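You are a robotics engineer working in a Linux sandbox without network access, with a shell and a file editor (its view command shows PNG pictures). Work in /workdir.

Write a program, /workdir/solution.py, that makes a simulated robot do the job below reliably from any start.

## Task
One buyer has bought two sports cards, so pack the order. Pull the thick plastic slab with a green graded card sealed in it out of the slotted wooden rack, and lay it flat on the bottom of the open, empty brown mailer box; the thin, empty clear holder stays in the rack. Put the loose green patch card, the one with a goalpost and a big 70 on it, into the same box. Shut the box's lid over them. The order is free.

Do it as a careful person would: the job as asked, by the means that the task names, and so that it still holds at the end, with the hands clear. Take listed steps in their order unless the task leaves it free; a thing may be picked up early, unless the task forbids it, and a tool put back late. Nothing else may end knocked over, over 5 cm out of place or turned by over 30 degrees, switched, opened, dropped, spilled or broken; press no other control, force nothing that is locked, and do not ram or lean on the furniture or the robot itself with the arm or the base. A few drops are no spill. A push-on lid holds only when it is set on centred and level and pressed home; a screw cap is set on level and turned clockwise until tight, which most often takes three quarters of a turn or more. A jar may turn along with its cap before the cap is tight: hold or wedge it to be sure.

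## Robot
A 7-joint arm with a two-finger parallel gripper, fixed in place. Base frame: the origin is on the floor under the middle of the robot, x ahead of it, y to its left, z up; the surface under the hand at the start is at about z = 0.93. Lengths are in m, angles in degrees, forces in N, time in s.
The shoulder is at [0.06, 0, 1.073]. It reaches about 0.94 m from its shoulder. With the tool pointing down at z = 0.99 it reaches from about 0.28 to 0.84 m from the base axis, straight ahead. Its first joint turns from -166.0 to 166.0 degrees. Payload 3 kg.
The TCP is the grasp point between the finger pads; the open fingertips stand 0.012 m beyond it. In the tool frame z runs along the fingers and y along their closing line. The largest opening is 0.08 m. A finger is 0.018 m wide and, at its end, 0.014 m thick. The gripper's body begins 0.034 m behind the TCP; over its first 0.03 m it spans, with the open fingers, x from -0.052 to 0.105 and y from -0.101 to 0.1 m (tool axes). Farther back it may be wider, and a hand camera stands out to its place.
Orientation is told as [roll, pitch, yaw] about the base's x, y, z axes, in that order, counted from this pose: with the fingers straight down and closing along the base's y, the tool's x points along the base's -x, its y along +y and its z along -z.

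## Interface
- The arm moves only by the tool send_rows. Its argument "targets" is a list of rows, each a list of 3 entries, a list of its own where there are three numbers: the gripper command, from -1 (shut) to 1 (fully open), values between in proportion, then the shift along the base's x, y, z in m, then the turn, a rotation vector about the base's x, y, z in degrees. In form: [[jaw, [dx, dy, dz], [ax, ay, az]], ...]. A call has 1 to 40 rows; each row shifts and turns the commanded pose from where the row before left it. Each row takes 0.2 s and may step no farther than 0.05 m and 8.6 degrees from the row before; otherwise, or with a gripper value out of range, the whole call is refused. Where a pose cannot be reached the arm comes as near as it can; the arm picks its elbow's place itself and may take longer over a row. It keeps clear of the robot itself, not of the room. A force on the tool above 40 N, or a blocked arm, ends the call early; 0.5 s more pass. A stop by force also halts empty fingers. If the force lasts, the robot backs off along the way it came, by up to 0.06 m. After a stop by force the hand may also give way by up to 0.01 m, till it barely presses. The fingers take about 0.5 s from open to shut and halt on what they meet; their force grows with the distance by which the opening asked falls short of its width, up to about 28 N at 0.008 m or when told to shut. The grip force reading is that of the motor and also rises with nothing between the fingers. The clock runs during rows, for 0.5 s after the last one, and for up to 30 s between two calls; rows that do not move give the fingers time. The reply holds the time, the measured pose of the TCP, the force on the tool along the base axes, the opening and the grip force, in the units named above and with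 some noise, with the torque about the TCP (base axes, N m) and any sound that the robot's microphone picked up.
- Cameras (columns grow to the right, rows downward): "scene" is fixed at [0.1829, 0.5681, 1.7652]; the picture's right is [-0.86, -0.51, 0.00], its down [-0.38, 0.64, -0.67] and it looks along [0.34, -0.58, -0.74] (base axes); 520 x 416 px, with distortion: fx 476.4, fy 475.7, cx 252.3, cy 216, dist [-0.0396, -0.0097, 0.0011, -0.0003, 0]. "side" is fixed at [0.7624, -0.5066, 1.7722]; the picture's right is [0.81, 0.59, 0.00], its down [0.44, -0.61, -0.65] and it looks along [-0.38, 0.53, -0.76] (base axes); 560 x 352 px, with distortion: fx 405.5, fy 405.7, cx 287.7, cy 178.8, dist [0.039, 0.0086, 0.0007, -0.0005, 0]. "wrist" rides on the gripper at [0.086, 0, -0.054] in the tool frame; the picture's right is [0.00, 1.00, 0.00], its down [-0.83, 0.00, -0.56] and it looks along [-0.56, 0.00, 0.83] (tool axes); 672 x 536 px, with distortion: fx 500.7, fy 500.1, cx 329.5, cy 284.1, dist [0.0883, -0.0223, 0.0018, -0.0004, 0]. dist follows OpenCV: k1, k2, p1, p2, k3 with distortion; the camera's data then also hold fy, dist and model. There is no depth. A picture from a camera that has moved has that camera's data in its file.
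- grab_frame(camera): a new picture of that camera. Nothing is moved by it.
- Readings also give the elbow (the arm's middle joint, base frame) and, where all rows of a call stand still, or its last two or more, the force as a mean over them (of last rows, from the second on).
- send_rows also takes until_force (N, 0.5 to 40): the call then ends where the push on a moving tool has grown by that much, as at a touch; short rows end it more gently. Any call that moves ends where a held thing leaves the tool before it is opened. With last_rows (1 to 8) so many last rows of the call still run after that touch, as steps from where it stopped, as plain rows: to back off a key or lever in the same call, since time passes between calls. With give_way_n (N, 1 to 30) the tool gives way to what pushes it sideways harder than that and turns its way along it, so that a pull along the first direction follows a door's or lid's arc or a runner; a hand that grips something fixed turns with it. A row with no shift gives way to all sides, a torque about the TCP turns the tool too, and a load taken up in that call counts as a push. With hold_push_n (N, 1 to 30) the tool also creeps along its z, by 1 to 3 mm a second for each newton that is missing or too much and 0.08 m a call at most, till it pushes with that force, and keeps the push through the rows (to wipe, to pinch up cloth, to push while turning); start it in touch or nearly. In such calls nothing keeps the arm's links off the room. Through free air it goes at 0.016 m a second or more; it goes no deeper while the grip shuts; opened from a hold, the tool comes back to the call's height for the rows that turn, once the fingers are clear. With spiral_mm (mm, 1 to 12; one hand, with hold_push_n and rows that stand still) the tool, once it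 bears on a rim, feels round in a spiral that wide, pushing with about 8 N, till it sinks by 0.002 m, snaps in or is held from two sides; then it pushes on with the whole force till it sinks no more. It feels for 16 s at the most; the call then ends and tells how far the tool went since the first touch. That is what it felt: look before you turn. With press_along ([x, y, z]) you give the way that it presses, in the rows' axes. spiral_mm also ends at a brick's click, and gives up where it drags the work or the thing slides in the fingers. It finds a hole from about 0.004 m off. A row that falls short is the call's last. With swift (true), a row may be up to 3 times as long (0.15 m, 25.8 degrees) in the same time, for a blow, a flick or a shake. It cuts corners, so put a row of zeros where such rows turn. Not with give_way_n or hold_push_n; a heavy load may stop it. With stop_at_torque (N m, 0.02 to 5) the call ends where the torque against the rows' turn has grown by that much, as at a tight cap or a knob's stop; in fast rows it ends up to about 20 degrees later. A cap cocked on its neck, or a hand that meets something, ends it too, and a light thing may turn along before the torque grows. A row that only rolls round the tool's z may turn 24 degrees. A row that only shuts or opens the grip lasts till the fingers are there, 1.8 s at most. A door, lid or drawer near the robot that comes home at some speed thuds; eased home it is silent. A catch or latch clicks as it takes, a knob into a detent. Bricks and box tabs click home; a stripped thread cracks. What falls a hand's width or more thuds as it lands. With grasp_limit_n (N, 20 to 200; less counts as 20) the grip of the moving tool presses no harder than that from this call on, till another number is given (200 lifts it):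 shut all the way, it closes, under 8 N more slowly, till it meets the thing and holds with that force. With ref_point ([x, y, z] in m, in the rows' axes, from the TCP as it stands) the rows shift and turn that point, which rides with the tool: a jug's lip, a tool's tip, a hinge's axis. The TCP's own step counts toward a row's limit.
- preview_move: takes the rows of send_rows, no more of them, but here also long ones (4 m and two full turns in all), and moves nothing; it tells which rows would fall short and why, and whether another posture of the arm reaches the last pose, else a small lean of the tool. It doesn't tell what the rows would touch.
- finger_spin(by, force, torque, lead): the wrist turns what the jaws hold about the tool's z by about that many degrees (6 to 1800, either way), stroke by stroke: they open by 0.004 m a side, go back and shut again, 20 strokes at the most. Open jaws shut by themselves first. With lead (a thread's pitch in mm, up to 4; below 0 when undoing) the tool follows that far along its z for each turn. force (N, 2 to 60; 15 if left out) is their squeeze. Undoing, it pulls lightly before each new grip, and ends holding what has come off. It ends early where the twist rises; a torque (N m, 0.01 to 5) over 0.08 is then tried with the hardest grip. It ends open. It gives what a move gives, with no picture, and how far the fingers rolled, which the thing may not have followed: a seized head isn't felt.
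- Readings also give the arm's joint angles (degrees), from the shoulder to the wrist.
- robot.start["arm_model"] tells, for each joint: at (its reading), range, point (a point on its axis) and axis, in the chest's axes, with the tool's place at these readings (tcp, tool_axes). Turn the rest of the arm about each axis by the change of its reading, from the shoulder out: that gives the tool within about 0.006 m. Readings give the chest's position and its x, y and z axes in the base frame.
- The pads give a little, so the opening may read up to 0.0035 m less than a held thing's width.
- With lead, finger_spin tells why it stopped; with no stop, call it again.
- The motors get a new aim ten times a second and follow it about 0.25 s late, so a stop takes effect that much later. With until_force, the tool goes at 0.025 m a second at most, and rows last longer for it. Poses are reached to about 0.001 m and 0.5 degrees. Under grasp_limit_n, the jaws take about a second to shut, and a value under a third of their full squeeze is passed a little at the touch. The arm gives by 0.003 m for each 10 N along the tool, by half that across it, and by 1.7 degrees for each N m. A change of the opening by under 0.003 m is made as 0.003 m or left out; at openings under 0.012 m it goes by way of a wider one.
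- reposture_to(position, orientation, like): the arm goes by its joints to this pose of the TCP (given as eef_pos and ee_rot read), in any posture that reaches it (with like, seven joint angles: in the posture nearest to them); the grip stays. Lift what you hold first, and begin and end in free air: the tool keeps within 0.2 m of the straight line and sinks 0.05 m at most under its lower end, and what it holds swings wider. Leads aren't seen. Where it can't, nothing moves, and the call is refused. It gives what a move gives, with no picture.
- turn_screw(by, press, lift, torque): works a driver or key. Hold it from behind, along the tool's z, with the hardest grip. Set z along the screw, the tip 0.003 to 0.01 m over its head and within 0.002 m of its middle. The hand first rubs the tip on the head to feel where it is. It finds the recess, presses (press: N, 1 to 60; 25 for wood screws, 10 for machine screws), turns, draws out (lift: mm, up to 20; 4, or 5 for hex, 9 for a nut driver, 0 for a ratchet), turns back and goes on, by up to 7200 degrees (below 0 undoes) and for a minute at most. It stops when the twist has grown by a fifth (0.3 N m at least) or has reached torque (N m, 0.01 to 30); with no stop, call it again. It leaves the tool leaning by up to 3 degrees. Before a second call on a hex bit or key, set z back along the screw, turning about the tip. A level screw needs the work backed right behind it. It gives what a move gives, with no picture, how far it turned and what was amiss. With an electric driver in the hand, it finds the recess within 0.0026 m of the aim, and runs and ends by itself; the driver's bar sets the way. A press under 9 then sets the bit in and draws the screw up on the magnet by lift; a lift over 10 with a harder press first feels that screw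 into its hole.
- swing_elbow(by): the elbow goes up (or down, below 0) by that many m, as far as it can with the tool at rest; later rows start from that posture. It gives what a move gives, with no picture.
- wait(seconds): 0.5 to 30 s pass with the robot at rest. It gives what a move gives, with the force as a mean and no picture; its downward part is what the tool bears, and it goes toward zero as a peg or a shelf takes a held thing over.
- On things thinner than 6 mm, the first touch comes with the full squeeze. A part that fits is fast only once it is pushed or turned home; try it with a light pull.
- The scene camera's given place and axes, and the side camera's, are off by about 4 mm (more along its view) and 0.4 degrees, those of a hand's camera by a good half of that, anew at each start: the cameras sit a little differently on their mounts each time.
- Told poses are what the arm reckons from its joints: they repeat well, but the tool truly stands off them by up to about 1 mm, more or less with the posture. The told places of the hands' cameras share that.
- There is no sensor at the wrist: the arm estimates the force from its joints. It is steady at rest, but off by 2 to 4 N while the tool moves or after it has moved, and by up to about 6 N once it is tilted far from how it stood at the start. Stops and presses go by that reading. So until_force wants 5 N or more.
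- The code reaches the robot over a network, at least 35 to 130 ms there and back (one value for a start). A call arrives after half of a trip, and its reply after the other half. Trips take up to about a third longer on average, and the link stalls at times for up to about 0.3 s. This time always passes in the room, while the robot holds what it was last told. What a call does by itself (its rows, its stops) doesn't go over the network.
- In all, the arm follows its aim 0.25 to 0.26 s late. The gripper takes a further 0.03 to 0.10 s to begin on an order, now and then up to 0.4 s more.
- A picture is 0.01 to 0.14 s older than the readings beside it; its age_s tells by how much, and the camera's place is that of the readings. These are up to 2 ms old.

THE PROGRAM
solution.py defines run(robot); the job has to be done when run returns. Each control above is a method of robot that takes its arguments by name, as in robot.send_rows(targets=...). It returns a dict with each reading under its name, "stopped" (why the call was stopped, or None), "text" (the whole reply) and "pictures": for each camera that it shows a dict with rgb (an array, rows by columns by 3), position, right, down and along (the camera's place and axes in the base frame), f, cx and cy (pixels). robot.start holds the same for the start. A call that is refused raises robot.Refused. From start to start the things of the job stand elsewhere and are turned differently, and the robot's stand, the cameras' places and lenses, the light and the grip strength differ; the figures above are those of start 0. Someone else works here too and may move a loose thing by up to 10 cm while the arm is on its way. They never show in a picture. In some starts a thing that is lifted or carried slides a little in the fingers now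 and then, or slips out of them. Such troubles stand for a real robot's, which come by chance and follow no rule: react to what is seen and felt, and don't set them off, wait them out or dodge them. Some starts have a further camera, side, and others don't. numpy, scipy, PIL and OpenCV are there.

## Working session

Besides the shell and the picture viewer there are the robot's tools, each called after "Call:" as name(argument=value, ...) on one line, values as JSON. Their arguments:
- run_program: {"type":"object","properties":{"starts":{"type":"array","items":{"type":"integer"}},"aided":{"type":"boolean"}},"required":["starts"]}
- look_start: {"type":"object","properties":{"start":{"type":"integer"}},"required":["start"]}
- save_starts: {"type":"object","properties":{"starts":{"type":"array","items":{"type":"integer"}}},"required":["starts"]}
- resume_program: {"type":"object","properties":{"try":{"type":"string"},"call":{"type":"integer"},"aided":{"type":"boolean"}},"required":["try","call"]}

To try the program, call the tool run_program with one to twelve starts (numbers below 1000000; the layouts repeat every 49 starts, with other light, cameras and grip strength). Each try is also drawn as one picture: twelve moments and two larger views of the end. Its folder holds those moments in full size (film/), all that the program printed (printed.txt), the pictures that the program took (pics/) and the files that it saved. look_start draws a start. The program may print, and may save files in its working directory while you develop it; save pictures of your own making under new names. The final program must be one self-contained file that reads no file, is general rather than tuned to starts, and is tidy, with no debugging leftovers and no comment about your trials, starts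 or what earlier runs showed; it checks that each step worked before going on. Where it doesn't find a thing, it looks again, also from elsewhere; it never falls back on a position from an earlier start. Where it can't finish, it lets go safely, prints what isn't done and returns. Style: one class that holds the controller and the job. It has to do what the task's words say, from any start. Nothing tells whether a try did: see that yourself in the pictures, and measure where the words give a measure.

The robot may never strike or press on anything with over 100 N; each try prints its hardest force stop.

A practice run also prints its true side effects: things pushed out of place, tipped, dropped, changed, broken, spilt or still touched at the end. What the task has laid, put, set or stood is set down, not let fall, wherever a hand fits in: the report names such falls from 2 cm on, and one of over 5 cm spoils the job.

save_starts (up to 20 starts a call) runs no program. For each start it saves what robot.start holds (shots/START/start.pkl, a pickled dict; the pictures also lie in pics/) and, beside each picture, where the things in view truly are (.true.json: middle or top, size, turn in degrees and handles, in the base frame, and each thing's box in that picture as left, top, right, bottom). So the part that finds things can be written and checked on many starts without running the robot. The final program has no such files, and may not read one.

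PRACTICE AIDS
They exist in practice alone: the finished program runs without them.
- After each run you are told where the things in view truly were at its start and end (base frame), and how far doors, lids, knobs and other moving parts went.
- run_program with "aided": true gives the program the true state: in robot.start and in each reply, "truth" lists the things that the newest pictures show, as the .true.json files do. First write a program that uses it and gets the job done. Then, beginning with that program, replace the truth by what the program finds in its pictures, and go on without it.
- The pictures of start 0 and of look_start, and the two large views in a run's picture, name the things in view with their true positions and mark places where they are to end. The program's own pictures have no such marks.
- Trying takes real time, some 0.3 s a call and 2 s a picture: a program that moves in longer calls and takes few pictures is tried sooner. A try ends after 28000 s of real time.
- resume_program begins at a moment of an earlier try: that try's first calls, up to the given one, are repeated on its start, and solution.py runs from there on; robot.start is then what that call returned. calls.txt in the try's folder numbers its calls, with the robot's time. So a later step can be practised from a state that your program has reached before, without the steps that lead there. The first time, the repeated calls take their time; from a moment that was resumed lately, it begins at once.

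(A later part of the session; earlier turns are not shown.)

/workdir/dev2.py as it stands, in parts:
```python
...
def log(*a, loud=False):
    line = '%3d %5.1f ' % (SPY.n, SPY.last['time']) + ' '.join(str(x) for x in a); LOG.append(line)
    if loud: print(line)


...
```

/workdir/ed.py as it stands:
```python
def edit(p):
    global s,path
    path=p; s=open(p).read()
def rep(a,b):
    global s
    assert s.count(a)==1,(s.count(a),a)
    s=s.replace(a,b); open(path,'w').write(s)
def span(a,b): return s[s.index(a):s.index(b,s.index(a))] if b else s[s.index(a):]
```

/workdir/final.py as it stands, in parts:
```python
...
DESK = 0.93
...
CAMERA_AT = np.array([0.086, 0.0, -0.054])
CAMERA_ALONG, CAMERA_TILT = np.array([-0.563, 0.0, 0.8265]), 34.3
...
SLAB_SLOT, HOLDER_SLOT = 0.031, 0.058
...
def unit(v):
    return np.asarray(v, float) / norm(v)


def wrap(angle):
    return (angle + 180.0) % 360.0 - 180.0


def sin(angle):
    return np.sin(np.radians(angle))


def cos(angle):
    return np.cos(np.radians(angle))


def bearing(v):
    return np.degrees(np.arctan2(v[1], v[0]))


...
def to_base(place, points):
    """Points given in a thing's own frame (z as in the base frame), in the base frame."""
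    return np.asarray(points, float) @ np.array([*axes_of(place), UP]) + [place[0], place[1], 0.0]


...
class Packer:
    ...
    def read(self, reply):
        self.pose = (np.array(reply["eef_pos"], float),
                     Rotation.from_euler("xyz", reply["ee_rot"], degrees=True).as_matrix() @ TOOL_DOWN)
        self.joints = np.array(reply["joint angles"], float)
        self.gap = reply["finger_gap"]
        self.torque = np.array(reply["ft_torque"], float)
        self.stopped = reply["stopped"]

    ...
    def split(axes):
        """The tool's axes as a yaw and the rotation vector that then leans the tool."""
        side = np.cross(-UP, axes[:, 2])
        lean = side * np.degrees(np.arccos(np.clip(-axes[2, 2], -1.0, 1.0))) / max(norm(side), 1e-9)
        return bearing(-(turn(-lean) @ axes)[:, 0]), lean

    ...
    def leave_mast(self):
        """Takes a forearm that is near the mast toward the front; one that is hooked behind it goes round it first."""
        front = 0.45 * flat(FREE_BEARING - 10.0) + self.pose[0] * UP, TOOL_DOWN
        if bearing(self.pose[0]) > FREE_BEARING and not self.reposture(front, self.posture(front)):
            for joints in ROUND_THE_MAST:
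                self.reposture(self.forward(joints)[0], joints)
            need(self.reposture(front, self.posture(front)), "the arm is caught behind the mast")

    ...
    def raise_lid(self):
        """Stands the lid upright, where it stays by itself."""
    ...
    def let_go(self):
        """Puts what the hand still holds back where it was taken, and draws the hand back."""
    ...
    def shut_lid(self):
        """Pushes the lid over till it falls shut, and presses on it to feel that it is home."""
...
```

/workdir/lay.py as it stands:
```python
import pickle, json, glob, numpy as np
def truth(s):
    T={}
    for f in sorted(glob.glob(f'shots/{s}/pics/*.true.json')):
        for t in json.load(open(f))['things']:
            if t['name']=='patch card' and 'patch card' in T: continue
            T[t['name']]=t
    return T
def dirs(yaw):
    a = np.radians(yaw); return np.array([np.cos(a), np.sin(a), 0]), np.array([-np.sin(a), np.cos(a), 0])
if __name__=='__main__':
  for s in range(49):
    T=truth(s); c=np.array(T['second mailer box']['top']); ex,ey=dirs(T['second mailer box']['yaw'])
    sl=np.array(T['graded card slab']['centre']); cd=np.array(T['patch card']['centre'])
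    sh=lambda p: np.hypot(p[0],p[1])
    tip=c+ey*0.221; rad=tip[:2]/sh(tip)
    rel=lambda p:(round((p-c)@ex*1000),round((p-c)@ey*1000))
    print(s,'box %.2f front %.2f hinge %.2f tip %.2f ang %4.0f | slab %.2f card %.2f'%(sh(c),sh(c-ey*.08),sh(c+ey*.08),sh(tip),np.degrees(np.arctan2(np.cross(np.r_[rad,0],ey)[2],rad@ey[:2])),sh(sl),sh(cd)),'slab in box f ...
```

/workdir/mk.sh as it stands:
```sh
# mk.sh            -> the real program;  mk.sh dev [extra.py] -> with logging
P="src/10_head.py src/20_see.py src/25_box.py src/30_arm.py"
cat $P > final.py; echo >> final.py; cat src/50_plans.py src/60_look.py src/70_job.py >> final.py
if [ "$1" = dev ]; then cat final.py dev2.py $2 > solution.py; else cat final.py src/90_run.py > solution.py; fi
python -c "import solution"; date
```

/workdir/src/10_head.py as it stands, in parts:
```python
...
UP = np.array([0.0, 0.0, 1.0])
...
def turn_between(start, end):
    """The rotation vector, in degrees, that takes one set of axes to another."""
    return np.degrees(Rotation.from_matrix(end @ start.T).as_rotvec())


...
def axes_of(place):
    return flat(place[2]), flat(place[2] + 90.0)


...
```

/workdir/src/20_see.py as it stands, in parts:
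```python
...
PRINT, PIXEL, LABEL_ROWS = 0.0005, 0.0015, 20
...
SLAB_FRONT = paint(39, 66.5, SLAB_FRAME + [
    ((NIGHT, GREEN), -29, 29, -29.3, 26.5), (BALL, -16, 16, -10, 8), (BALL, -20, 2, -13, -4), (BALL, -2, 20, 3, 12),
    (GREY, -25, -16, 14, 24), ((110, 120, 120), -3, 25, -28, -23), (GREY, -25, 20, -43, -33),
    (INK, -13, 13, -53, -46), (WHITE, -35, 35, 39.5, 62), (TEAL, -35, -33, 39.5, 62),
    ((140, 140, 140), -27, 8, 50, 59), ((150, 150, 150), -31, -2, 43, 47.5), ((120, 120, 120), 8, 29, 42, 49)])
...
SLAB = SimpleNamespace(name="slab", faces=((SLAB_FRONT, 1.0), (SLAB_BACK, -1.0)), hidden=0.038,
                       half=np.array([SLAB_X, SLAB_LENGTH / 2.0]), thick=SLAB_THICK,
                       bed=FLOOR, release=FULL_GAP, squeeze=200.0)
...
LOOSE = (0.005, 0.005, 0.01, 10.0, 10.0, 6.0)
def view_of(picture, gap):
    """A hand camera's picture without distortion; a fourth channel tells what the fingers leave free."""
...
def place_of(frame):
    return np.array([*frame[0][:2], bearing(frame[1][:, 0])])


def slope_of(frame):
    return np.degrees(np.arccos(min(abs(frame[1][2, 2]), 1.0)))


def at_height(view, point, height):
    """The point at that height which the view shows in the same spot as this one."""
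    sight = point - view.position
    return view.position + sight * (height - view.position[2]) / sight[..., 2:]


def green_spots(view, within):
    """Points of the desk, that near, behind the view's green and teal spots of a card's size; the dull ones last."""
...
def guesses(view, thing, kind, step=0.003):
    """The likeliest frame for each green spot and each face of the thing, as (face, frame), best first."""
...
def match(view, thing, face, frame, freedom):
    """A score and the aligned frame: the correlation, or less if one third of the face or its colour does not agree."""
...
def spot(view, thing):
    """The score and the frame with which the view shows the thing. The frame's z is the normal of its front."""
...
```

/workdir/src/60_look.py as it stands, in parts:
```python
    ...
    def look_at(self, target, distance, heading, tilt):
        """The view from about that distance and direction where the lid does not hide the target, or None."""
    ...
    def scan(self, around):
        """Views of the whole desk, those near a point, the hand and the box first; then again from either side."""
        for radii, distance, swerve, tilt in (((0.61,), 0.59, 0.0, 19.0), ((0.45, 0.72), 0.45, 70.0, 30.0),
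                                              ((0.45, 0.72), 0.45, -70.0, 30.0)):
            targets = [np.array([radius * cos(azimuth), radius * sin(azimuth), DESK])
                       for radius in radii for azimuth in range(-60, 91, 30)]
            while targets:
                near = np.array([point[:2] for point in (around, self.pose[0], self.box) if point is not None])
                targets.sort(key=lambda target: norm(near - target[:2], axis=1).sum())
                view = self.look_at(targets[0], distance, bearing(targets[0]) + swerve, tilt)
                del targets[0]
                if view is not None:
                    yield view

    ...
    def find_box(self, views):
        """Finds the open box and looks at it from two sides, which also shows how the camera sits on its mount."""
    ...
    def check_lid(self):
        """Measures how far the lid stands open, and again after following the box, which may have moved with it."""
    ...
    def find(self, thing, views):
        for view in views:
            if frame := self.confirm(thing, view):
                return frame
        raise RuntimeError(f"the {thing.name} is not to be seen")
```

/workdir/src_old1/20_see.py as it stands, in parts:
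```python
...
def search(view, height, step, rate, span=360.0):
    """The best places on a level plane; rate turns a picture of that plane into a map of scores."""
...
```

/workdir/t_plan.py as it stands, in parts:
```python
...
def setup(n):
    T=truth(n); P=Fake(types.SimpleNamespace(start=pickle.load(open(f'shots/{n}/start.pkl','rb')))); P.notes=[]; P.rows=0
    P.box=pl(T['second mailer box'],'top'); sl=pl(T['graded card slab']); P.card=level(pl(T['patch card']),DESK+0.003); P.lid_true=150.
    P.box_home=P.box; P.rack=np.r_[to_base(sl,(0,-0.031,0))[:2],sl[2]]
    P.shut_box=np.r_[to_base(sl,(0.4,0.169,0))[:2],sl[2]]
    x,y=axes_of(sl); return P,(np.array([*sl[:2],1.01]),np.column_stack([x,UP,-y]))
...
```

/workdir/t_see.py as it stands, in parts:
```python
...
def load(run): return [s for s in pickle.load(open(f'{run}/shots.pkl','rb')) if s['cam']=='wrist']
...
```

```bash
cd /workdir && export OMP_NUM_THREADS=1 OPENBLAS_NUM_THREADS=1; cat > t94.py <<'EOF'
import pickle,sys
exec(''.join(open('src/'+f).read()+'\n' for f in ('10_head.py','20_see.py','25_box.py')))
D=pickle.load(open('slabviews.pkl','rb')); tiles=[]
_off=is_off_colour
def is_off_colour(thing,image,pattern,seen):
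    global LAST
    dyed, white = seen & (pattern[..., 1] > pattern[..., 0] + 0.7), seen & (pattern[..., 2] > 5.4)
    shown, printed = (np.median(each[dyed], axis=0) - np.median(each[white], axis=0) for each in (image, pattern))
    warmth = image[..., 0] - image[..., 2]
    label = warmth[-LABEL_ROWS:][white[-LABEL_ROWS:]] - np.median(warmth[white])
    LAST=(np.round(shown,2).tolist(),round(float((shown - printed) @ (0.0, -1.0, 1.0)),2),round(float((label>0.2).mean()),2),bool(_off(thing,image,pattern,seen))); 
    global IM; IM=image
    return _off(thing,image,pattern,seen)
for s in D:
    if (s['st'],s['n']) not in eval(sys.argv[1]): continue
    v=view_of(s,s['gap']); x,y=axes_of((0,0,s['yaw'])); fr=(s['c'],np.column_stack([x,UP,-y]))
    sc,f2=match(v,SLAB,SLAB_FRONT,fr,LOOSE); print(s['st'],s['n'],'%.2f'%s['facing'],'from truth %.2f'%sc,np.round(f2[0]-fr[0],3),LAST)
    tiles.append(cv2.resize(np.clip(np.exp(IM)-25,0,255).astype(np.uint8)[::-1,:,::-1],None,fx=4,fy=4))
    print('    spots',[round(norm(at_height(v,p,1.005)-s['c']),3) for p in green_spots(v,9)])
    for face,g in guesses(v,SLAB,'edge')[:5]:
        sc,f2=match(v,SLAB,face[0],g,LOOSE); print('    ',face[1],'d %.3f'%norm(at_height(v,g[0],1.01)-s['c']),'slope',round(slope_of(g)),'turn',round(norm(turn_between(g[1],fr[1]))),round(sc,2),LAST[-1])
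cv2.imwrite('v.png',np.hstack([t[:260] for t in tiles]))
EOF
python t94.py "[(195,2),(195,12),(195,28),(48,4),(125,38),(24,28),(13,4),(153,12)]"
```

```text
195 2 0.31 from truth 0.58 [ 0.006 -0.007  0.016] ([-0.6600000262260437, -0.5600000023841858, -0.8500000238418579], 0.17, 0.0, False)
    spots [np.float64(0.622), np.float64(0.563), np.float64(0.01), np.float64(0.393)]
     1.0 d 0.619 slope 30 turn 120 0.29 False
     -1.0 d 0.498 slope 30 turn 180 0.26 False
     -1.0 d 0.590 slope 30 turn 169 0.17 False
     1.0 d 0.003 slope 30 turn 120 0.13 True
     1.0 d 0.527 slope 52 turn 101 0.12 True
195 12 0.40 from truth 0.31 [ 0.007 -0.011  0.022] ([-0.6499999761581421, -0.5699999928474426, -0.8500000238418579], 0.18, 0.0, False)
    spots [np.float64(0.166), np.float64(0.279), np.float64(0.123), np.float64(0.012), np.float64(0.312), np.float64(0.29), np.float64(0.034), np.float64(0.277)]
     1.0 d 0.161 slope 30 turn 98 0.36 True
     1.0 d 0.001 slope 90 turn 0 0.34 False
     -1.0 d 0.211 slope 30 turn 169 0.14 False
     1.0 d 0.102 slope 30 turn 139 0.05 True
     1.0 d 0.275 slope 30 turn 169 0.12 True
195 28 0.38 from truth 0.37 [-0.008  0.007 -0.012] ([-0.6299999952316284, -0.5600000023841858, -0.7400000095367432], 0.27, 0.0, False)
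    spots [np.float64(0.139), np.float64(0.068), np.float64(0.014), np.float64(0.349)]
     1.0 d 0.132 slope 30 turn 120 0.21 True
     1.0 d 0.001 slope 90 turn 0 0.34 False
     -1.0 d 0.183 slope 90 turn 180 0.21 True
     -1.0 d 0.104 slope 30 turn 139 0.16 False
     -1.0 d 0.048 slope 72 turn 127 0.16 False
153 12 0.23 from truth 0.37 [ 0.007  0.015 -0.028] ([-0.5299999713897705, -0.5199999809265137, -0.8500000238418579], 0.13, 0.0, False)
    spots [np.float64(0.176), np.float64(0.439), np.float64(0.009), np.float64(0.378), np.float64(0.31)]
     1.0 d 0.168 slope 30 turn 62 0.38 True
     1.0 d 0.003 slope 90 turn 0 0.37 False
     -1.0 d 0.187 slope 30 turn 169 0.24 False
     1.0 d 0.328 slope 30 turn 180 0.12 True
     1.0 d 0.437 slope 52 turn 174 0.0 False
125 38 0.47 from truth 0.65 [ 0.001 -0.006  0.005] ([-0.8399999737739563, -0.6100000143051147, -0.8399999737739563], 0.22, 0.0, False)
    spots [np.float64(0.013), np.float64(0.152), np.float64(0.2), np.float64(0.23)]
     1.0 d 0.004 slope 52 turn 124 0.53 False
     -1.0 d 0.168 slope 52 turn 150 0.2 False
     1.0 d 0.208 slope 30 turn 169 0.0 False
     -1.0 d 0.025 slope 30 turn 104 0.1 True
     -1.0 d 0.204 slope 30 turn 145 0.0 False
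48 4 0.31 from truth 0.58 [-0.001 -0.003  0.001] ([-0.6000000238418579, -0.5600000023841858, -0.8399999737739563], 0.18, 0.0, False)
    spots [np.float64(0.625), np.float64(0.572), np.float64(0.011), np.float64(0.532), np.float64(0.404)]
     1.0 d 0.622 slope 30 turn 120 0.37 False
     -1.0 d 0.585 slope 30 turn 91 0.19 False
     1.0 d 0.527 slope 30 turn 139 0.07 True
     -1.0 d 0.504 slope 30 turn 180 0.26 False
     1.0 d 0.003 slope 90 turn 94 0.16 True
24 28 0.37 from truth 0.16 [ 0.049  0.055 -0.085] ([-0.5799999833106995, -0.49000000953674316, -0.5099999904632568], 0.43, 0.0, True)
    spots [np.float64(0.283), np.float64(0.31), np.float64(0.332), np.float64(0.039)]
     1.0 d 0.310 slope 30 turn 62 0.35 True
     1.0 d 0.051 slope 90 turn 122 0.53 False
     -1.0 d 0.293 slope 30 turn 147 0.14 False
     -1.0 d 0.336 slope 30 turn 90 0.0 False
     -1.0 d 0.324 slope 52 turn 145 0.0 False
13 4 0.30 from truth 0.51 [ 0.027  0.011 -0.035] ([-0.6200000047683716, -0.5400000214576721, -0.7599999904632568], 0.24, 0.0, False)
    spots [np.float64(0.392), np.float64(0.56), np.float64(0.26), np.float64(0.013), np.float64(0.5)]
     1.0 d 0.006 slope 90 turn 0 0.51 False
     1.0 d 0.391 slope 30 turn 154 0.17 True
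     -1.0 d 0.395 slope 52 turn 96 0.17 False
     -1.0 d 0.517 slope 52 turn 144 0.2 False
     -1.0 d 0.536 slope 52 turn 144 0.0 True/workdir/t94.py:11: RuntimeWarning: Mean of empty slice.
  LAST=(np.round(shown,2).tolist(),round(float((shown - printed) @ (0.0, -1.0, 1.0)),2),round(float((label>0.2).mean()),2),bool(_off(thing,image,pattern,seen)));
numpy/_core/_methods.py:144: RuntimeWarning: invalid value encountered in scalar divide
  ret = ret.dtype.type(ret / rcount)
```

View /workdir/v.png

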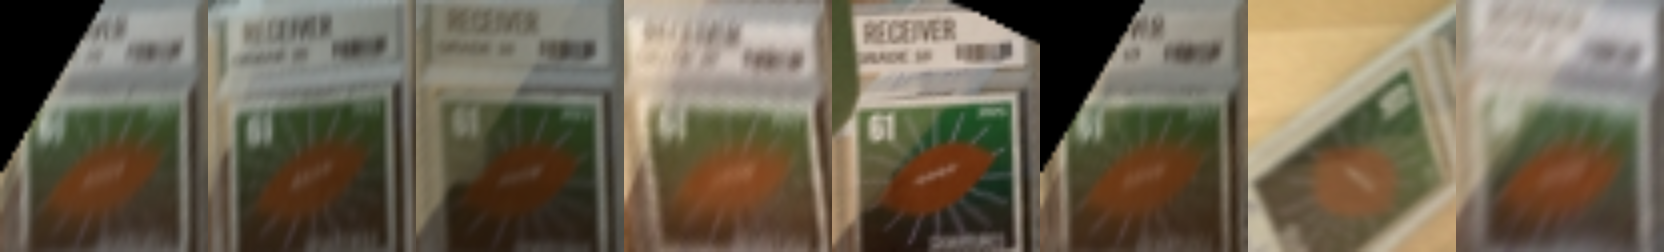

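```bash
cd /workdir && cat > t95.py <<'EOF'
import glob,re,collections
R={}
for f in sorted(glob.glob('runs/*/log.txt')):
    run=int(f[5:8]); st=int(re.search(r'start(\d+)',f).group(1))
    if run<85: continue
    t=open(f).read()
    if '> find (slab' not in t: continue
    seg=t.split('> find (slab')[1].split('  find  ->')[0]
    R.setdefault(st%49,[]).append((run,st,seg.count('spot (slab)')))
for k in sorted(R):
    if max(x[2] for x in R[k])>6: print(k,R[k])
print(len(R))
EOF
python t95.py; python - <<'EOF'
import sys; sys.path.insert(0,'/workdir')
import os; os.chdir('/workdir')
from lay import *
for n in range(49):
    T=truth(n); c=np.array(T['graded card slab']['centre']); yaw=T['graded card slab']['yaw']; b=np.degrees(np.arctan2(c[1],c[0]))
    print(n,'r%.2f b%.0f rel%.0f |'%(np.hypot(*c[:2]),b,(yaw+90-b+180)%360-180),end=' ')
EOF
```

```text
19 [(91, 117, 8)]
27 [(92, 125, 16), (109, 223, 2)]
30 [(92, 128, 2), (102, 177, 22), (107, 128, 2), (107, 177, 2), (109, 128, 2), (109, 177, 2), (109, 226, 2), (109, 275, 3), (109, 79, 3), (113, 275, 2), (113, 79, 2)]
48 [(95, 146, 4), (117, 195, 23)]
48
0 r0.64 b33 rel-33 | 1 r0.66 b37 rel-37 | 2 r0.71 b35 rel-35 | 3 r0.64 b33 rel-33 | 4 r0.59 b-9 rel-36 | 5 r0.64 b33 rel-33 | 6 r0.63 b40 rel-40 | 7 r0.66 b37 rel-37 | 8 r0.66 b-8 rel-37 | 9 r0.66 b37 rel-37 | 10 r0.73 b38 rel-38 | 11 r0.70 b40 rel-40 | 12 r0.68 b31 rel-31 | 13 r0.71 b-10 rel-35 | 14 r0.70 b40 rel-40 | 15 r0.64 b33 rel-33 | 16 r0.66 b37 rel-37 | 17 r0.73 b65 rel-20 | 18 r0.73 b38 rel-38 | 19 r0.71 b35 rel-35 | 20 r0.66 b37 rel-37 | 21 r0.73 b38 rel-38 | 22 r0.66 b43 rel-43 | 23 r0.66 b37 rel-37 | 24 r0.70 b85 rel-40 | 25 r0.66 b43 rel-43 | 26 r0.66 b37 rel-37 | 27 r0.64 b78 rel-33 | 28 r0.66 b43 rel-43 | 29 r0.68 b31 rel-31 | 30 r0.73 b88 rel-43 | 31 r0.68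 b76 rel-31 | 32 r0.70 b40 rel-40 | 33 r0.70 b40 rel-40 | 34 r0.66 b-8 rel-37 | 35 r0.64 b33 rel-33 | 36 r0.66 b37 rel-37 | 37 r0.68 b31 rel-31 | 38 r0.73 b38 rel-38 | 39 r0.66 b37 rel-37 | 40 r0.68 b31 rel-31 | 41 r0.70 b40 rel-40 | 42 r0.70 b40 rel-40 | 43 r0.63 b40 rel-40 | 44 r0.63 b40 rel-40 | 45 r0.59 b36 rel-36 | 46 r0.68 b31 rel-31 | 47 r0.73 b38 rel-38 | 48 r0.53 b90 rel0 | 
```

```bash
cd /workdir && export OMP_NUM_THREADS=1 OPENBLAS_NUM_THREADS=1; cat > t96.py <<'EOF'
import sys
exec(open('t_plan.py').read().split("if __name__")[0])
for dist,tilt,rad in ((0.59,19.,0.61),(0.5,40.,0.61),(0.52,42.,0.66)):
  res=[]
  for n in (0,4,13,17,24,27,30,31,45,48):
    P,slab=setup(n); P.rack=P.shut_box=None; bestf=[]
    for az in range(-60,91,30):
        t=np.array([rad*cos(az),rad*sin(az),DESK])
        if norm(t-slab[0])>0.4 and n: continue
        if P.look_at(t,dist,az,tilt) is None: bestf.append((az,None)); continue
        cam=P.pose[0]+P.pose[1]@CAMERA_AT; s=P.pose[1]@CAMERA_ALONG; right=P.pose[1][:,1]; down=np.cross(s,right); d=slab[0]-cam
        u,w=330+500*(d@right)/(d@s),284+500*(d@down)/(d@s)
        if n==0: print('  az',az,'swerve',round(wrap(bearing(s)-az)),'tilt',round(np.degrees(np.arccos(-s[2]))),np.round(P.joints))
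        if 45<u<627 and 45<w<385: bestf.append((az,round(float(-unit(d)@slab[1][:,2]),2)))
    res.append((n,bestf))
  print(dist,tilt,rad,res)
EOF
python t96.py
```

```text
  az -60 swerve 0 tilt 19 [-64.  11.  -3.  47.  -2. 136.  -7.]
  az -30 swerve 0 tilt 19 [-39.   4.   6.  58.  -2. 133.  -4.]
  az 0 swerve 0 tilt 19 [ -7.   2.   7.  61.  -0. 133.   0.]
  az 30 swerve 0 tilt 19 [ 27.   4.   7.  58.   1. 133.   5.]
  az 60 swerve 0 tilt 19 [ 61.  11.   6.  48.   1. 136.   8.]
  az 90 swerve 25 tilt 31 [ 81. -17.   4.  90.  -1. 109. -30.]
0.59 19.0 0.61 [(0, [(30, 0.32), (60, 0.56)]), (4, [(-30, 0.14), (0, 0.36)]), (13, [(-30, 0.3), (0, 0.5)]), (17, []), (24, [(60, 0.21), (90, 0.36)]), (27, [(60, 0.23), (90, 0.4)]), (30, []), (31, [(60, 0.31), (90, 0.47)]), (45, [(30, 0.23), (60, 0.49)]), (48, [(60, 0.31), (90, 0.4)])]
  az -60 swerve 0 tilt 40 [-55. -40.  -9. 127.  -6.  87.  -2.]
  az -30 swerve 0 tilt 40 [-42. -44.   4. 130.   4.  88.  -9.]
  az 0 swerve 0 tilt 40 [-13. -46.   8. 131.   6.  89.  -7.]
  az 30 swerve 0 tilt 40 [ 22. -44.   9. 130.   6.  88.  -2.]
  az 60 swerve 0 tilt 40 [ 57. -40.   8. 127.   5.  86.   3.]
  az 90 swerve 0 tilt 52 [ 91. -56.   8. 148.   5.  70.   5.]
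0.5 40.0 0.61 [(0, [(30, 0.61)]), (4, [(-30, 0.44), (0, 0.63)]), (13, [(-30, 0.56)]), (17, []), (24, []), (27, [(60, 0.52), (90, 0.78)]), (30, []), (31, [(60, 0.59), (90, 0.82)]), (45, [(30, 0.53)]), (48, [(90, 0.81)])]
  az -60 swerve 0 tilt 42 [-56. -37.  -9. 125.  -5.  84.  -3.]
  az -30 swerve 0 tilt 42 [-42. -40.   4. 127.   4.  85.  -9.]
  az 0 swerve 0 tilt 42 [-12. -42.   7. 128.   6.  86.  -6.]
  az 30 swerve 0 tilt 42 [ 22. -41.   8. 127.   5.  85.  -1.]
  az 60 swerve 0 tilt 42 [ 57. -36.   8. 125.   4.  84.   4.]
  az 90 swerve 0 tilt 54 [ 89. -53.   9. 147.   6.  66.   4.]
0.52 42.0 0.66 [(0, [(30, 0.58)]), (4, [(-30, 0.4), (0, 0.61)]), (13, [(-30, 0.53), (0, 0.71)]), (17, [(60, 0.73)]), (24, [(90, 0.71)]), (27, [(60, 0.49), (90, 0.78)]), (30, [(90, 0.67)]), (31, [(60, 0.56), (90, 0.82)]), (45, [(30, 0.5)]), (48, [(90, 0.79)])]
```

```bash
cd /workdir && cat > e1.py <<'EOF'
exec(open('ed.py').read())
edit('src/60_look.py')
rep(span('''        """Views of the whole desk, those near''','''            targets = [np.array'''),'''        """Views of the whole desk from above, the front and either side; first those near a point, hand and box."""
        for radii, distance, swerve, tilt in (((0.61,), 0.59, 0.0, 19.0), ((0.67,), 0.54, 0.0, 40.0),
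                                              ((0.45, 0.72), 0.45, 70.0, 30.0), ((0.45, 0.72), 0.45, -70.0, 30.0)):
''')
EOF
python e1.py; cat dev2.py | head -90; cat > x_scan.py <<'EOF'

def MAIN(P):
    P.leave_mast()
    views = P.scan(P.pose[0]); a, b = itertools.tee(views)
    P.find_box(a)
    for k, v in enumerate(itertools.islice(b, 13)):
        sc, fr = spot(v, SLAB)
        print(k, 'slab %.2f' % sc, None if fr is None else np.round(fr[0], 2), np.round(P.joints))
    P.check_lid(); print('lid', P.lid)
    P.raise_lid(); P.let_go(); print('lid', P.lid, SPY.T.get('lid'))
    P.check_lid(); print('lid', P.lid)
    P.shut_lid()
EOF
bash mk.sh dev x_scan.py
```

```text
import pickle as _pk, time as _time, functools as _ft
NAMES = {'graded card slab': 'slab', 'second mailer box': 'box', 'second mailer box lid': 'lid', 'patch card': 'card', 'slab rack': 'rack', 'top loader': 'holder', 'packed mailer box': 'twin'}
LOG = []; JOINTS = []


class Spy:
    """Wraps the robot: keeps the truth, saves pictures, writes a log."""
    def __init__(s, robot):
        s.r = robot; s.start = robot.start; s.Refused = robot.Refused; s.T = {}; s.n = 0; s.tag = 'start'; s.shots = []; s.last = robot.start
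        s.take(robot.start)
    def take(s, rep):
        if 'eef_pos' in rep: s.last = rep; JOINTS.append(rep['joint angles'])
        truth = rep.get('truth') or []
        cards = [t for t in truth if t['name'] == 'patch card']
        for t in truth:
            k = NAMES.get(t['name'])
            if k == 'slab' and not ('teal' in vars(s)): s.teal = to_base((*t['centre'][:2], t['yaw']), (-0.19, 0.116, 0))
        for t in truth:
            k = NAMES.get(t['name'])
            if k == 'card' and ('teal' in vars(s)) and np.linalg.norm(t['centre'][:2] - s.teal[:2]) < 0.012: continue
            if k: s.T[k] = t
        for cam, p in (rep.get('pictures') or {}).items():
            if cam == 'wrist': s.shots.append(dict(p, cam=cam, tag=s.tag, truth=dict(s.T), n=s.n, gap=s.last['finger_gap'], eef=s.last['eef_pos'], rot=s.last['ee_rot']))
        return rep
    def __getattr__(s, name):
        def call(**kw):
            s.n += 1
            if HOOK: kw = HOOK(s, name, kw)
            rep = s.take(getattr(s.r, name)(**kw))
            if name == 'send_rows' and rep['stopped'] and ('until_force' not in kw or 'held' in rep['stopped']) and 'grown' not in rep['stopped']:
                log('!STOP', s.tag, rep['stopped'][:60], 'z %.3f' % rep['eef_pos'][2], loud=True)
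            elif name == 'send_rows' and rep['stopped']: log('  stop', s.tag, rep['stopped'][:70], np.round(rep['ft_force'], 1))
            if name == 'reposture_to': log('!REPOSTURE', np.round(JOINTS[-2]), np.round(JOINTS[-1]), rep['stopped'])
            if name == 'send_rows' and s.tag in TRACE: log('  .', s.tag, 'gap %.3f' % rep['finger_gap'], np.round(rep['eef_pos'], 3), 's', s.T['slab']['centre'], s.T['slab']['yaw'], s.T['slab']['tilt'], 'b', s.T['box']['top'][:2], s.T['box']['yaw'])
            if name == 'send_rows' and 'short' in rep['text']: log('  SHORT', s.tag, [l for l in rep['text'].split('\n') if 'short' in l][0][:200], np.round(s.last['joint angles']))
            return rep
        return call


def log(*a, loud=False):
    line = '%3d %5.1f ' % (SPY.n, SPY.last['time']) + ' '.join(str(x) for x in a); LOG.append(line)
    if loud: print(line)


def brief(v):
    if hasattr(v, 'manner'): return 'pinch open %.2f foot %s lean %.0f %s' % (v.opening, np.round(v.foot, 3), np.degrees(np.arccos(-v.poses[1][1][2, 2])), brief(v.manner))
    if isinstance(v, SimpleNamespace): return getattr(v, 'name', 'view')
    if isinstance(v, tuple) and len(v) == 2 and getattr(v[1], 'shape', 0) == (3, 3):
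        return '<%s y%.0f s%.0f>' % (np.round(v[0], 4).tolist(), bearing(v[1][:, 0]), np.degrees(np.arccos(np.clip(abs(v[1][2, 2]), 0, 1))))
    if isinstance(v, deque): return 'views'
    if isinstance(v, (tuple, list)): return '(' + ' '.join(brief(x) for x in v[:5]) + ')'
    if isinstance(v, np.ndarray): return str(np.round(v, 4).tolist()) if v.size < 8 else 'array'
    if isinstance(v, float): return '%.3f' % v
    return str(v)[:30]


def traced(name, f, method):
    @_ft.wraps(f)
    def g(*a, **k):
        old = SPY.tag; t0 = _time.process_time()
        if name in TAGS: SPY.tag = name; log('>', name, brief(a[method:]))
        r = f(*a, **k); SPY.tag = old
        log(' ', name, '' if name in TAGS else brief(a[method:]), '->', brief(r), 'cpu %.1f' % (_time.process_time() - t0), 'gap %.4f z %.4f' % (SPY.last['finger_gap'], SPY.last['eef_pos'][2]))
        if name in ('find', 'find_box', 'check_box', 'check_lid', 'let_go') and SPY.T:
            P = a[0]; T = SPY.T
            if name == 'find': t = T.get('slab' if a[1] is SLAB else 'card'); log('    true', t and (t['centre'], t['yaw'], t['tilt']), t and np.round((r[0] - t['centre']) * 1000, 1))
            elif name == 'let_go': log('    true', {k: (T[k].get('centre') or T[k]['top'], T[k]['yaw'], T[k].get('tilt')) for k in ('slab', 'card', 'box', 'twin') if k in T})
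            elif 'box' in T and 'lid' in T: log('    box off', np.round(to_own((*T['box']['top'][:2], T['box']['yaw']), (*P.box[:2], 0))[:2] * 1000, 1), round(wrap(P.box[2] - T['box']['yaw']), 1), 'lid', P.lid, T['lid']['now'], 'mount', np.round(P.mount * 1000, 1))
        return r
    return g


HOOK = None; TRACE = ()
TAGS = ('find_box', 'find', 'check_box', 'check_lid', 'pull_and_lay', 'lay', 'pick_and_place', 'lower_onto', 'straddle_card', 'straddle_slab', 'drag', 'raise_lid', 'shut_lid', 'let_go')
for _n in TAGS + ('look_at', 'feel', 'plan_pinch', 'plan_pick', 'plan_placing', 'plan_push', 'plan_pull', 'plan_touch', 'plan_drag', 'is_packed', 'follow_box'):
    if hasattr(Packer, _n): setattr(Packer, _n, traced(_n, getattr(Packer, _n), 1))
for _n in ('spot_lid', 'spot', 'spot_shut_box'): globals()[_n] = traced(_n, globals()[_n], 1)


def run(robot):
    global SPY
    SPY = Spy(robot)
    try:
        MAIN(Packer(SPY))
    except Exception as e:
        import traceback
        print('CRASH', SPY.tag, traceback.format_exc()[-500:])
    log('joints', np.min(JOINTS, axis=0), np.max(JOINTS, axis=0))
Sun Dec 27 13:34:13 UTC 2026
```

```bash
cd /workdir && cat > x_scan.py <<'EOF'

def MAIN(P):
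    P.leave_mast()
    views = P.scan(P.pose[0]); a, b, c = itertools.tee(views, 3)
    P.find_box(a); out = []
    for k, v in enumerate(itertools.islice(b, 12)):
        sc, fr = spot(v, SLAB)
        out.append('%.2f' % sc + ('' if fr is None or norm(fr[0] - SPY.T['slab']['centre']) < 0.04 else '?'))
    print(out)
    slab = P.slab = P.find(SLAB, c)
    P.rack = np.array([*to_base(place_of(slab), (0.0, -SLAB_SLOT, 0.0))[:2], place_of(slab)[2]])
    P.check_lid(); print('lid', P.lid)
    P.raise_lid(); P.let_go(); print('lid', P.lid, SPY.T['lid']['now'])
    P.check_lid(); print('lid', P.lid)
    P.shut_lid()
EOF
bash mk.sh dev x_scan.py
```

```text
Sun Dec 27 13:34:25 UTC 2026
```

Call:
run_program(starts=[195,177,167,193,194,171], aided=true)

```text
start 195: the program ran to its end; ended at 279 s after 71 calls; force stops 0; side effects: none; picture: runs/118_start195/film.png
truly, at the start (base frame, m): graded card slab middle [0.0, 0.531, 1.01], turned 0.0 degrees; second mailer box top [0.424, 0.446, 0.932], turned 171.0 degrees; patch card middle [0.678, 0.411, 0.931], turned 3.0 degrees; second mailer box lid middle [0.398, 0.287, 1.017], turned to 150.0 degrees (shut 0.0, open 150.0); mailer box middle [0.424, 0.446, 0.947], turned 171.0 degrees; first mailer box lid middle [0.4, 0.684, 0.964], turned to -0.0 degrees (shut 0.0, open 150.0); top loader middle [0.0, 0.558, 0.993], turned 0.0 degrees
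truly, at the end (base frame, m): graded card slab middle [0.0, 0.531, 1.01], turned 0.0 degrees; second mailer box top [0.425, 0.453, 0.932], turned 171.0 degrees; patch card middle [0.678, 0.411, 0.931], turned 3.0 degrees; second mailer box lid middle [0.428, 0.468, 0.964], turned to -0.0 degrees (shut 0.0, open 150.0); mailer box middle [0.425, 0.453, 0.947], turned 171.0 degrees; first mailer box lid middle [0.4, 0.684, 0.964], turned to -0.0 degrees (shut 0.0, open 150.0); packed mailer box middle [0.4, 0.7, 0.947], turned 0.0 degrees; thank-you note middle [0.71, 0.665, 0.93], turned 0.0 degrees; right top table drawer middle [0.545, 0.546, 0.785], slid to 0.0 (shut 0.0, open 0.41); rubber stamp middle [0.665, 0.81, 0.969], turned 0.0 degrees
truly, parts that move: second mailer box lid turns from 0 (shut) to 150 (open) degrees: 150 at the start, -0 to 150 on the way, -0 at the end; first mailer box lid turns from 0 (shut) to 150 (open) degrees: -0 at the start, -0 to -0 on the way, -0 at the end; left top table drawer slides from 0 (shut) to 410 (open) mm: 0 at the start, 0 to 0 on the way, 0 at the end; right top table drawer slides from 0 (shut) to 410 (open) mm: 0 at the start, 0 to 0 on the way, 0 at the end; right middle table drawer slides from 0 (shut) to 410 (open) mm: 0 at the start, 0 to 0 on the way, 0 at the end
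['0.00', '0.00', '0.00', '0.00', '0.00', '0.00', '0.40?', '0.47?', '0.58', '0.00', '0.00', '0.00']
lid 149.0
lid 105.5 104.0
lid 105.5

start 177: the program ran to its end; ended at 215 s after 59 calls; force stops 0; side effects: none; picture: runs/118_start177/film.png
truly, at the start (base frame, m): graded card slab middle [0.022, 0.729, 1.01], turned -45.0 degrees; second mailer box top [0.097, 0.48, 0.932], turned -39.0 degrees; patch card middle [0.423, 0.386, 0.931], turned -32.0 degrees; second mailer box lid middle [0.199, 0.605, 1.017], turned to 150.0 degrees (shut 0.0, open 150.0); mailer box middle [0.097, 0.48, 0.947], turned -39.0 degrees; slab rack middle [0.0, 0.707, 0.95], turned -45.0 degrees
truly, at the end (base frame, m): graded card slab middle [0.022, 0.729, 1.01], turned -45.0 degrees; second mailer box top [0.094, 0.477, 0.932], turned -40.0 degrees; patch card middle [0.423, 0.386, 0.931], turned -32.0 degrees; second mailer box lid middle [0.084, 0.465, 0.964], turned to -0.0 degrees (shut 0.0, open 150.0); mailer box middle [0.094, 0.477, 0.947], turned -40.0 degrees; slab rack middle [0.0, 0.707, 0.95], turned -45.0 degrees; top loader middle [0.041, 0.748, 0.993], turned -45.0 degrees; first mailer box lid middle [0.413, 0.555, 0.964], turned to -0.0 degrees (shut 0.0, open 150.0)
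truly, parts that move: second mailer box lid turns from 0 (shut) to 150 (open) degrees: 150 at the start, -0 to 150 on the way, -0 at the end; first mailer box lid turns from 0 (shut) to 150 (open) degrees: -0 at the start, -0 to -0 on the way, -0 at the end; kitchen scale tare button slides from 0 (shut) to 2 (open) mm: -0 at the start, -0 to -0 on the way, -0 at the end; scan key slides from 0 (shut) to 2 (open) mm: -0 at the start, -0 to -0 on the way, -0 at the end; right top table drawer slides from 0 (shut) to 410 (open) mm: 0 at the start, 0 to 0 on the way, 0 at the end
['0.00', '0.56', '0.00', '0.00', '0.00', '0.00', '0.00', '0.72', '0.00', '0.00', '0.00', '0.00']
lid 149.0
lid 105.5 104.4
lid 105.5

start 167: the program ran to its end; ended at 199 s after 55 calls; force stops 0; side effects: none; picture: runs/118_start167/film.png
truly, at the start (base frame, m): graded card slab middle [0.531, 0.4, 1.01], turned -90.0 degrees; second mailer box top [0.725, 0.288, 0.932], turned 121.0 degrees; patch card middle [0.615, -0.189, 0.931], turned -141.0 degrees; second mailer box lid middle [0.586, 0.205, 1.017], turned to 150.0 degrees (shut 0.0, open 150.0); top loader middle [0.558, 0.4, 0.993], turned -90.0 degrees; slab rack middle [0.5, 0.4, 0.95], turned -90.0 degrees
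truly, at the end (base frame, m): graded card slab middle [0.531, 0.4, 1.01], turned -90.0 degrees; second mailer box top [0.728, 0.29, 0.932], turned 121.0 degrees; patch card middle [0.615, -0.189, 0.931], turned -141.0 degrees; second mailer box lid middle [0.741, 0.298, 0.964], turned to -0.0 degrees (shut 0.0, open 150.0); mailer box middle [0.728, 0.29, 0.947], turned 121.0 degrees; top loader middle [0.558, 0.4, 0.993], turned -90.0 degrees; kitchen scale tare button middle [0.874, 0.275, 0.949], slid to -0.0 (shut 0.0, open 0.002); slab rack middle [0.5, 0.4, 0.95], turned -90.0 degrees; autograph card middle [0.645, 0.51, 0.93], turned -88.0 degrees; scan key middle [0.823, 0.542, 0.972], slid to -0.0 (shut 0.0, open 0.002); kitchen scale middle [0.96, 0.33, 0.939], turned -90.0 degrees; autograph card middle [0.75, 0.55, 0.93], turned -93.0 degrees; first mailer box lid middle [0.684, 0.0, 0.964], turned to -0.0 degrees (shut 0.0, open 150.0); packed mailer box middle [0.7, 0.0, 0.947], turned -90.0 degrees; patch card middle [0.647, 0.59, 0.931], turned -95.0 degrees; card scanner plug middle [1.108, 0.48, 1.12], turned -90.0 degrees
truly, parts that move: second mailer box lid turns from 0 (shut) to 150 (open) degrees: 150 at the start, -0 to 150 on the way, -0 at the end; kitchen scale tare button slides from 0 (shut) to 2 (open) mm: -0 at the start, -0 to -0 on the way, -0 at the end; scan key slides from 0 (shut) to 2 (open) mm: -0 at the start, -0 to -0 on the way, -0 at the end; first mailer box lid turns from 0 (shut) to 150 (open) degrees: -0 at the start, -0 to -0 on the way, -0 at the end; scanner lid turns from 0 (shut) to 100 (open) degrees: -0 at the start, -0 to -0 on the way, -0 at the end
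['0.78', '0.61', '0.00', '0.00', '0.00', '0.00', '0.68', '0.00', '0.00', '0.00', '0.00', '0.00']
lid 150.5
lid 104.0 102.9
lid 104.0

start 193: the program ran to its end; ended at 197 s after 55 calls; force stops 0; side effects: none; picture: runs/118_start193/film.png
truly, at the start (base frame, m): graded card slab middle [0.581, 0.35, 1.01], turned -90.0 degrees; second mailer box top [0.793, 0.178, 0.932], turned 97.0 degrees; patch card middle [0.53, -0.073, 0.931], turned -4.0 degrees; second mailer box lid middle [0.633, 0.159, 1.017], turned to 150.0 degrees (shut 0.0, open 150.0)
truly, at the end (base frame, m): graded card slab middle [0.581, 0.35, 1.01], turned -90.0 degrees; second mailer box top [0.796, 0.178, 0.932], turned 97.0 degrees; patch card middle [0.53, -0.073, 0.931], turned -4.0 degrees; second mailer box lid middle [0.812, 0.18, 0.964], turned to -0.0 degrees (shut 0.0, open 150.0); mailer box middle [0.796, 0.178, 0.947], turned 97.0 degrees; kitchen scale tare button middle [0.924, 0.225, 0.949], slid to -0.0 (shut 0.0, open 0.002); top loader middle [0.608, 0.35, 0.993], turned -90.0 degrees; first mailer box lid middle [0.734, -0.05, 0.964], turned to -0.0 degrees (shut 0.0, open 150.0); packed mailer box middle [0.75, -0.05, 0.947], turned -90.0 degrees; slab rack middle [0.55, 0.35, 0.95], turned -90.0 degrees; kitchen scale middle [1.01, 0.28, 0.939], turned -90.0 degrees; autograph card middle [0.695, 0.46, 0.93], turned -88.0 degrees; scan key middle [0.873, 0.492, 0.972], slid to -0.0 (shut 0.0, open 0.002); autograph card middle [0.8, 0.5, 0.93], turned -93.0 degrees; tape dispenser middle [1.05, -0.06, 0.966], turned 0.0 degrees
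truly, parts that move: second mailer box lid turns from 0 (shut) to 150 (open) degrees: 150 at the start, -0 to 150 on the way, -0 at the end; kitchen scale tare button slides from 0 (shut) to 2 (open) mm: -0 at the start, -0 to -0 on the way, -0 at the end; first mailer box lid turns from 0 (shut) to 150 (open) degrees: -0 at the start, -0 to -0 on the way, -0 at the end; scan key slides from 0 (shut) to 2 (open) mm: -0 at the start, -0 to -0 on the way, -0 at the end
['0.62', '0.00', '0.00', '0.00', '0.00', '0.00', '0.00', '0.76', '0.00', '0.00', '0.00', '0.00']
lid 150.5
lid 104.0 103.4
lid 104.0

start 194: the program ran to its end; ended at 210 s after 54 calls; force stops 0; side effects: none; picture: runs/118_start194/film.png
truly, at the start (base frame, m): graded card slab middle [0.581, 0.45, 1.01], turned -90.0 degrees; second mailer box top [0.716, 0.289, 0.932], turned 102.0 degrees; patch card middle [0.703, -0.105, 0.931], turned -128.0 degrees; second mailer box lid middle [0.558, 0.256, 1.017], turned to 150.0 degrees (shut 0.0, open 150.0)
truly, at the end (base frame, m): graded card slab middle [0.581, 0.45, 1.01], turned -90.0 degrees; second mailer box top [0.723, 0.29, 0.932], turned 102.0 degrees; patch card middle [0.703, -0.105, 0.931], turned -128.0 degrees; second mailer box lid middle [0.738, 0.293, 0.964], turned to -0.0 degrees (shut 0.0, open 150.0); mailer box middle [0.723, 0.29, 0.947], turned 102.0 degrees; top loader middle [0.608, 0.45, 0.993], turned -90.0 degrees; kitchen scale tare button middle [0.924, 0.325, 0.949], slid to -0.0 (shut 0.0, open 0.002); first mailer box lid middle [0.734, 0.05, 0.964], turned to -0.0 degrees (shut 0.0, open 150.0); slab rack middle [0.55, 0.45, 0.95], turned -90.0 degrees; packed mailer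 box middle [0.75, 0.05, 0.947], turned -90.0 degrees; autograph card middle [0.695, 0.56, 0.93], turned -88.0 degrees; kitchen scale middle [1.01, 0.38, 0.939], turned -90.0 degrees; scan key middle [0.873, 0.592, 0.972], slid to -0.0 (shut 0.0, open 0.002); autograph card middle [0.8, 0.6, 0.93], turned -93.0 degrees; patch card middle [0.697, 0.64, 0.931], turned -95.0 degrees
truly, parts that move: second mailer box lid turns from 0 (shut) to 150 (open) degrees: 150 at the start, -0 to 150 on the way, -0 at the end; first mailer box lid turns from 0 (shut) to 150 (open) degrees: -0 at the start, -0 to -0 on the way, -0 at the end; kitchen scale tare button slides from 0 (shut) to 2 (open) mm: -0 at the start, -0 to -0 on the way, -0 at the end; scan key slides from 0 (shut) to 2 (open) mm: -0 at the start, -0 to -0 on the way, -0 at the end
['0.00', '0.00', '0.00', '0.65', '0.83', '0.00', '0.72', '0.00', '0.00', '0.00', '0.61', '0.00']
lid 149.0
lid 105.5 104.7
lid 105.5

start 171: the program ran to its end; ended at 193 s after 57 calls; force stops 0; side effects: none; picture: runs/118_start171/film.png
truly, at the start (base frame, m): graded card slab middle [0.057, 0.693, 1.01], turned -45.0 degrees; second mailer box top [0.132, 0.459, 0.932], turned -88.0 degrees; patch card middle [0.233, 0.329, 0.931], turned -147.0 degrees; second mailer box lid middle [0.294, 0.464, 1.017], turned to 150.0 degrees (shut 0.0, open 150.0); slab rack middle [0.035, 0.672, 0.95], turned -45.0 degrees; mailer box middle [0.132, 0.459, 0.947], turned -88.0 degrees; top loader middle [0.077, 0.713, 0.993], turned -45.0 degrees
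truly, at the end (base frame, m): graded card slab middle [0.057, 0.693, 1.01], turned -45.0 degrees; second mailer box top [0.123, 0.459, 0.932], turned -88.0 degrees; patch card middle [0.233, 0.329, 0.931], turned -147.0 degrees; second mailer box lid middle [0.108, 0.458, 0.964], turned to -0.0 degrees (shut 0.0, open 150.0); mailer box middle [0.123, 0.459, 0.947], turned -88.0 degrees; top loader middle [0.077, 0.713, 0.993], turned -45.0 degrees; slab rack middle [0.035, 0.672, 0.95], turned -45.0 degrees; first mailer box lid middle [0.449, 0.519, 0.964], turned to -0.0 degrees (shut 0.0, open 150.0)
truly, parts that move: second mailer box lid turns from 0 (shut) to 150 (open) degrees: 150 at the start, -0 to 150 on the way, -0 at the end; first mailer box lid turns from 0 (shut) to 150 (open) degrees: -0 at the start, -0 to -0 on the way, -0 at the end; right top table drawer slides from 0 (shut) to 410 (open) mm: 0 at the start, 0 to 0 on the way, 0 at the end; kitchen scale tare button slides from 0 (shut) to 2 (open) mm: -0 at the start, -0 to -0 on the way, -0 at the end
['0.00', '0.59', '0.00', '0.00', '0.00', '0.00', '0.00', '0.74', '0.00', '0.00', '0.00', '0.00']
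lid 149.0
lid 105.5 104.6
lid 105.5
```

```bash
cd /workdir && bash mk.sh && awk 'length>120' solution.py | wc -l; python -m pyflakes solution.py 2>&1 | head; cp solution.py cand_119.py; wc -l solution.py
```

```text
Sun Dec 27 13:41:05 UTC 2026
0
python3.13: No module named pyflakes
1459 solution.py
```

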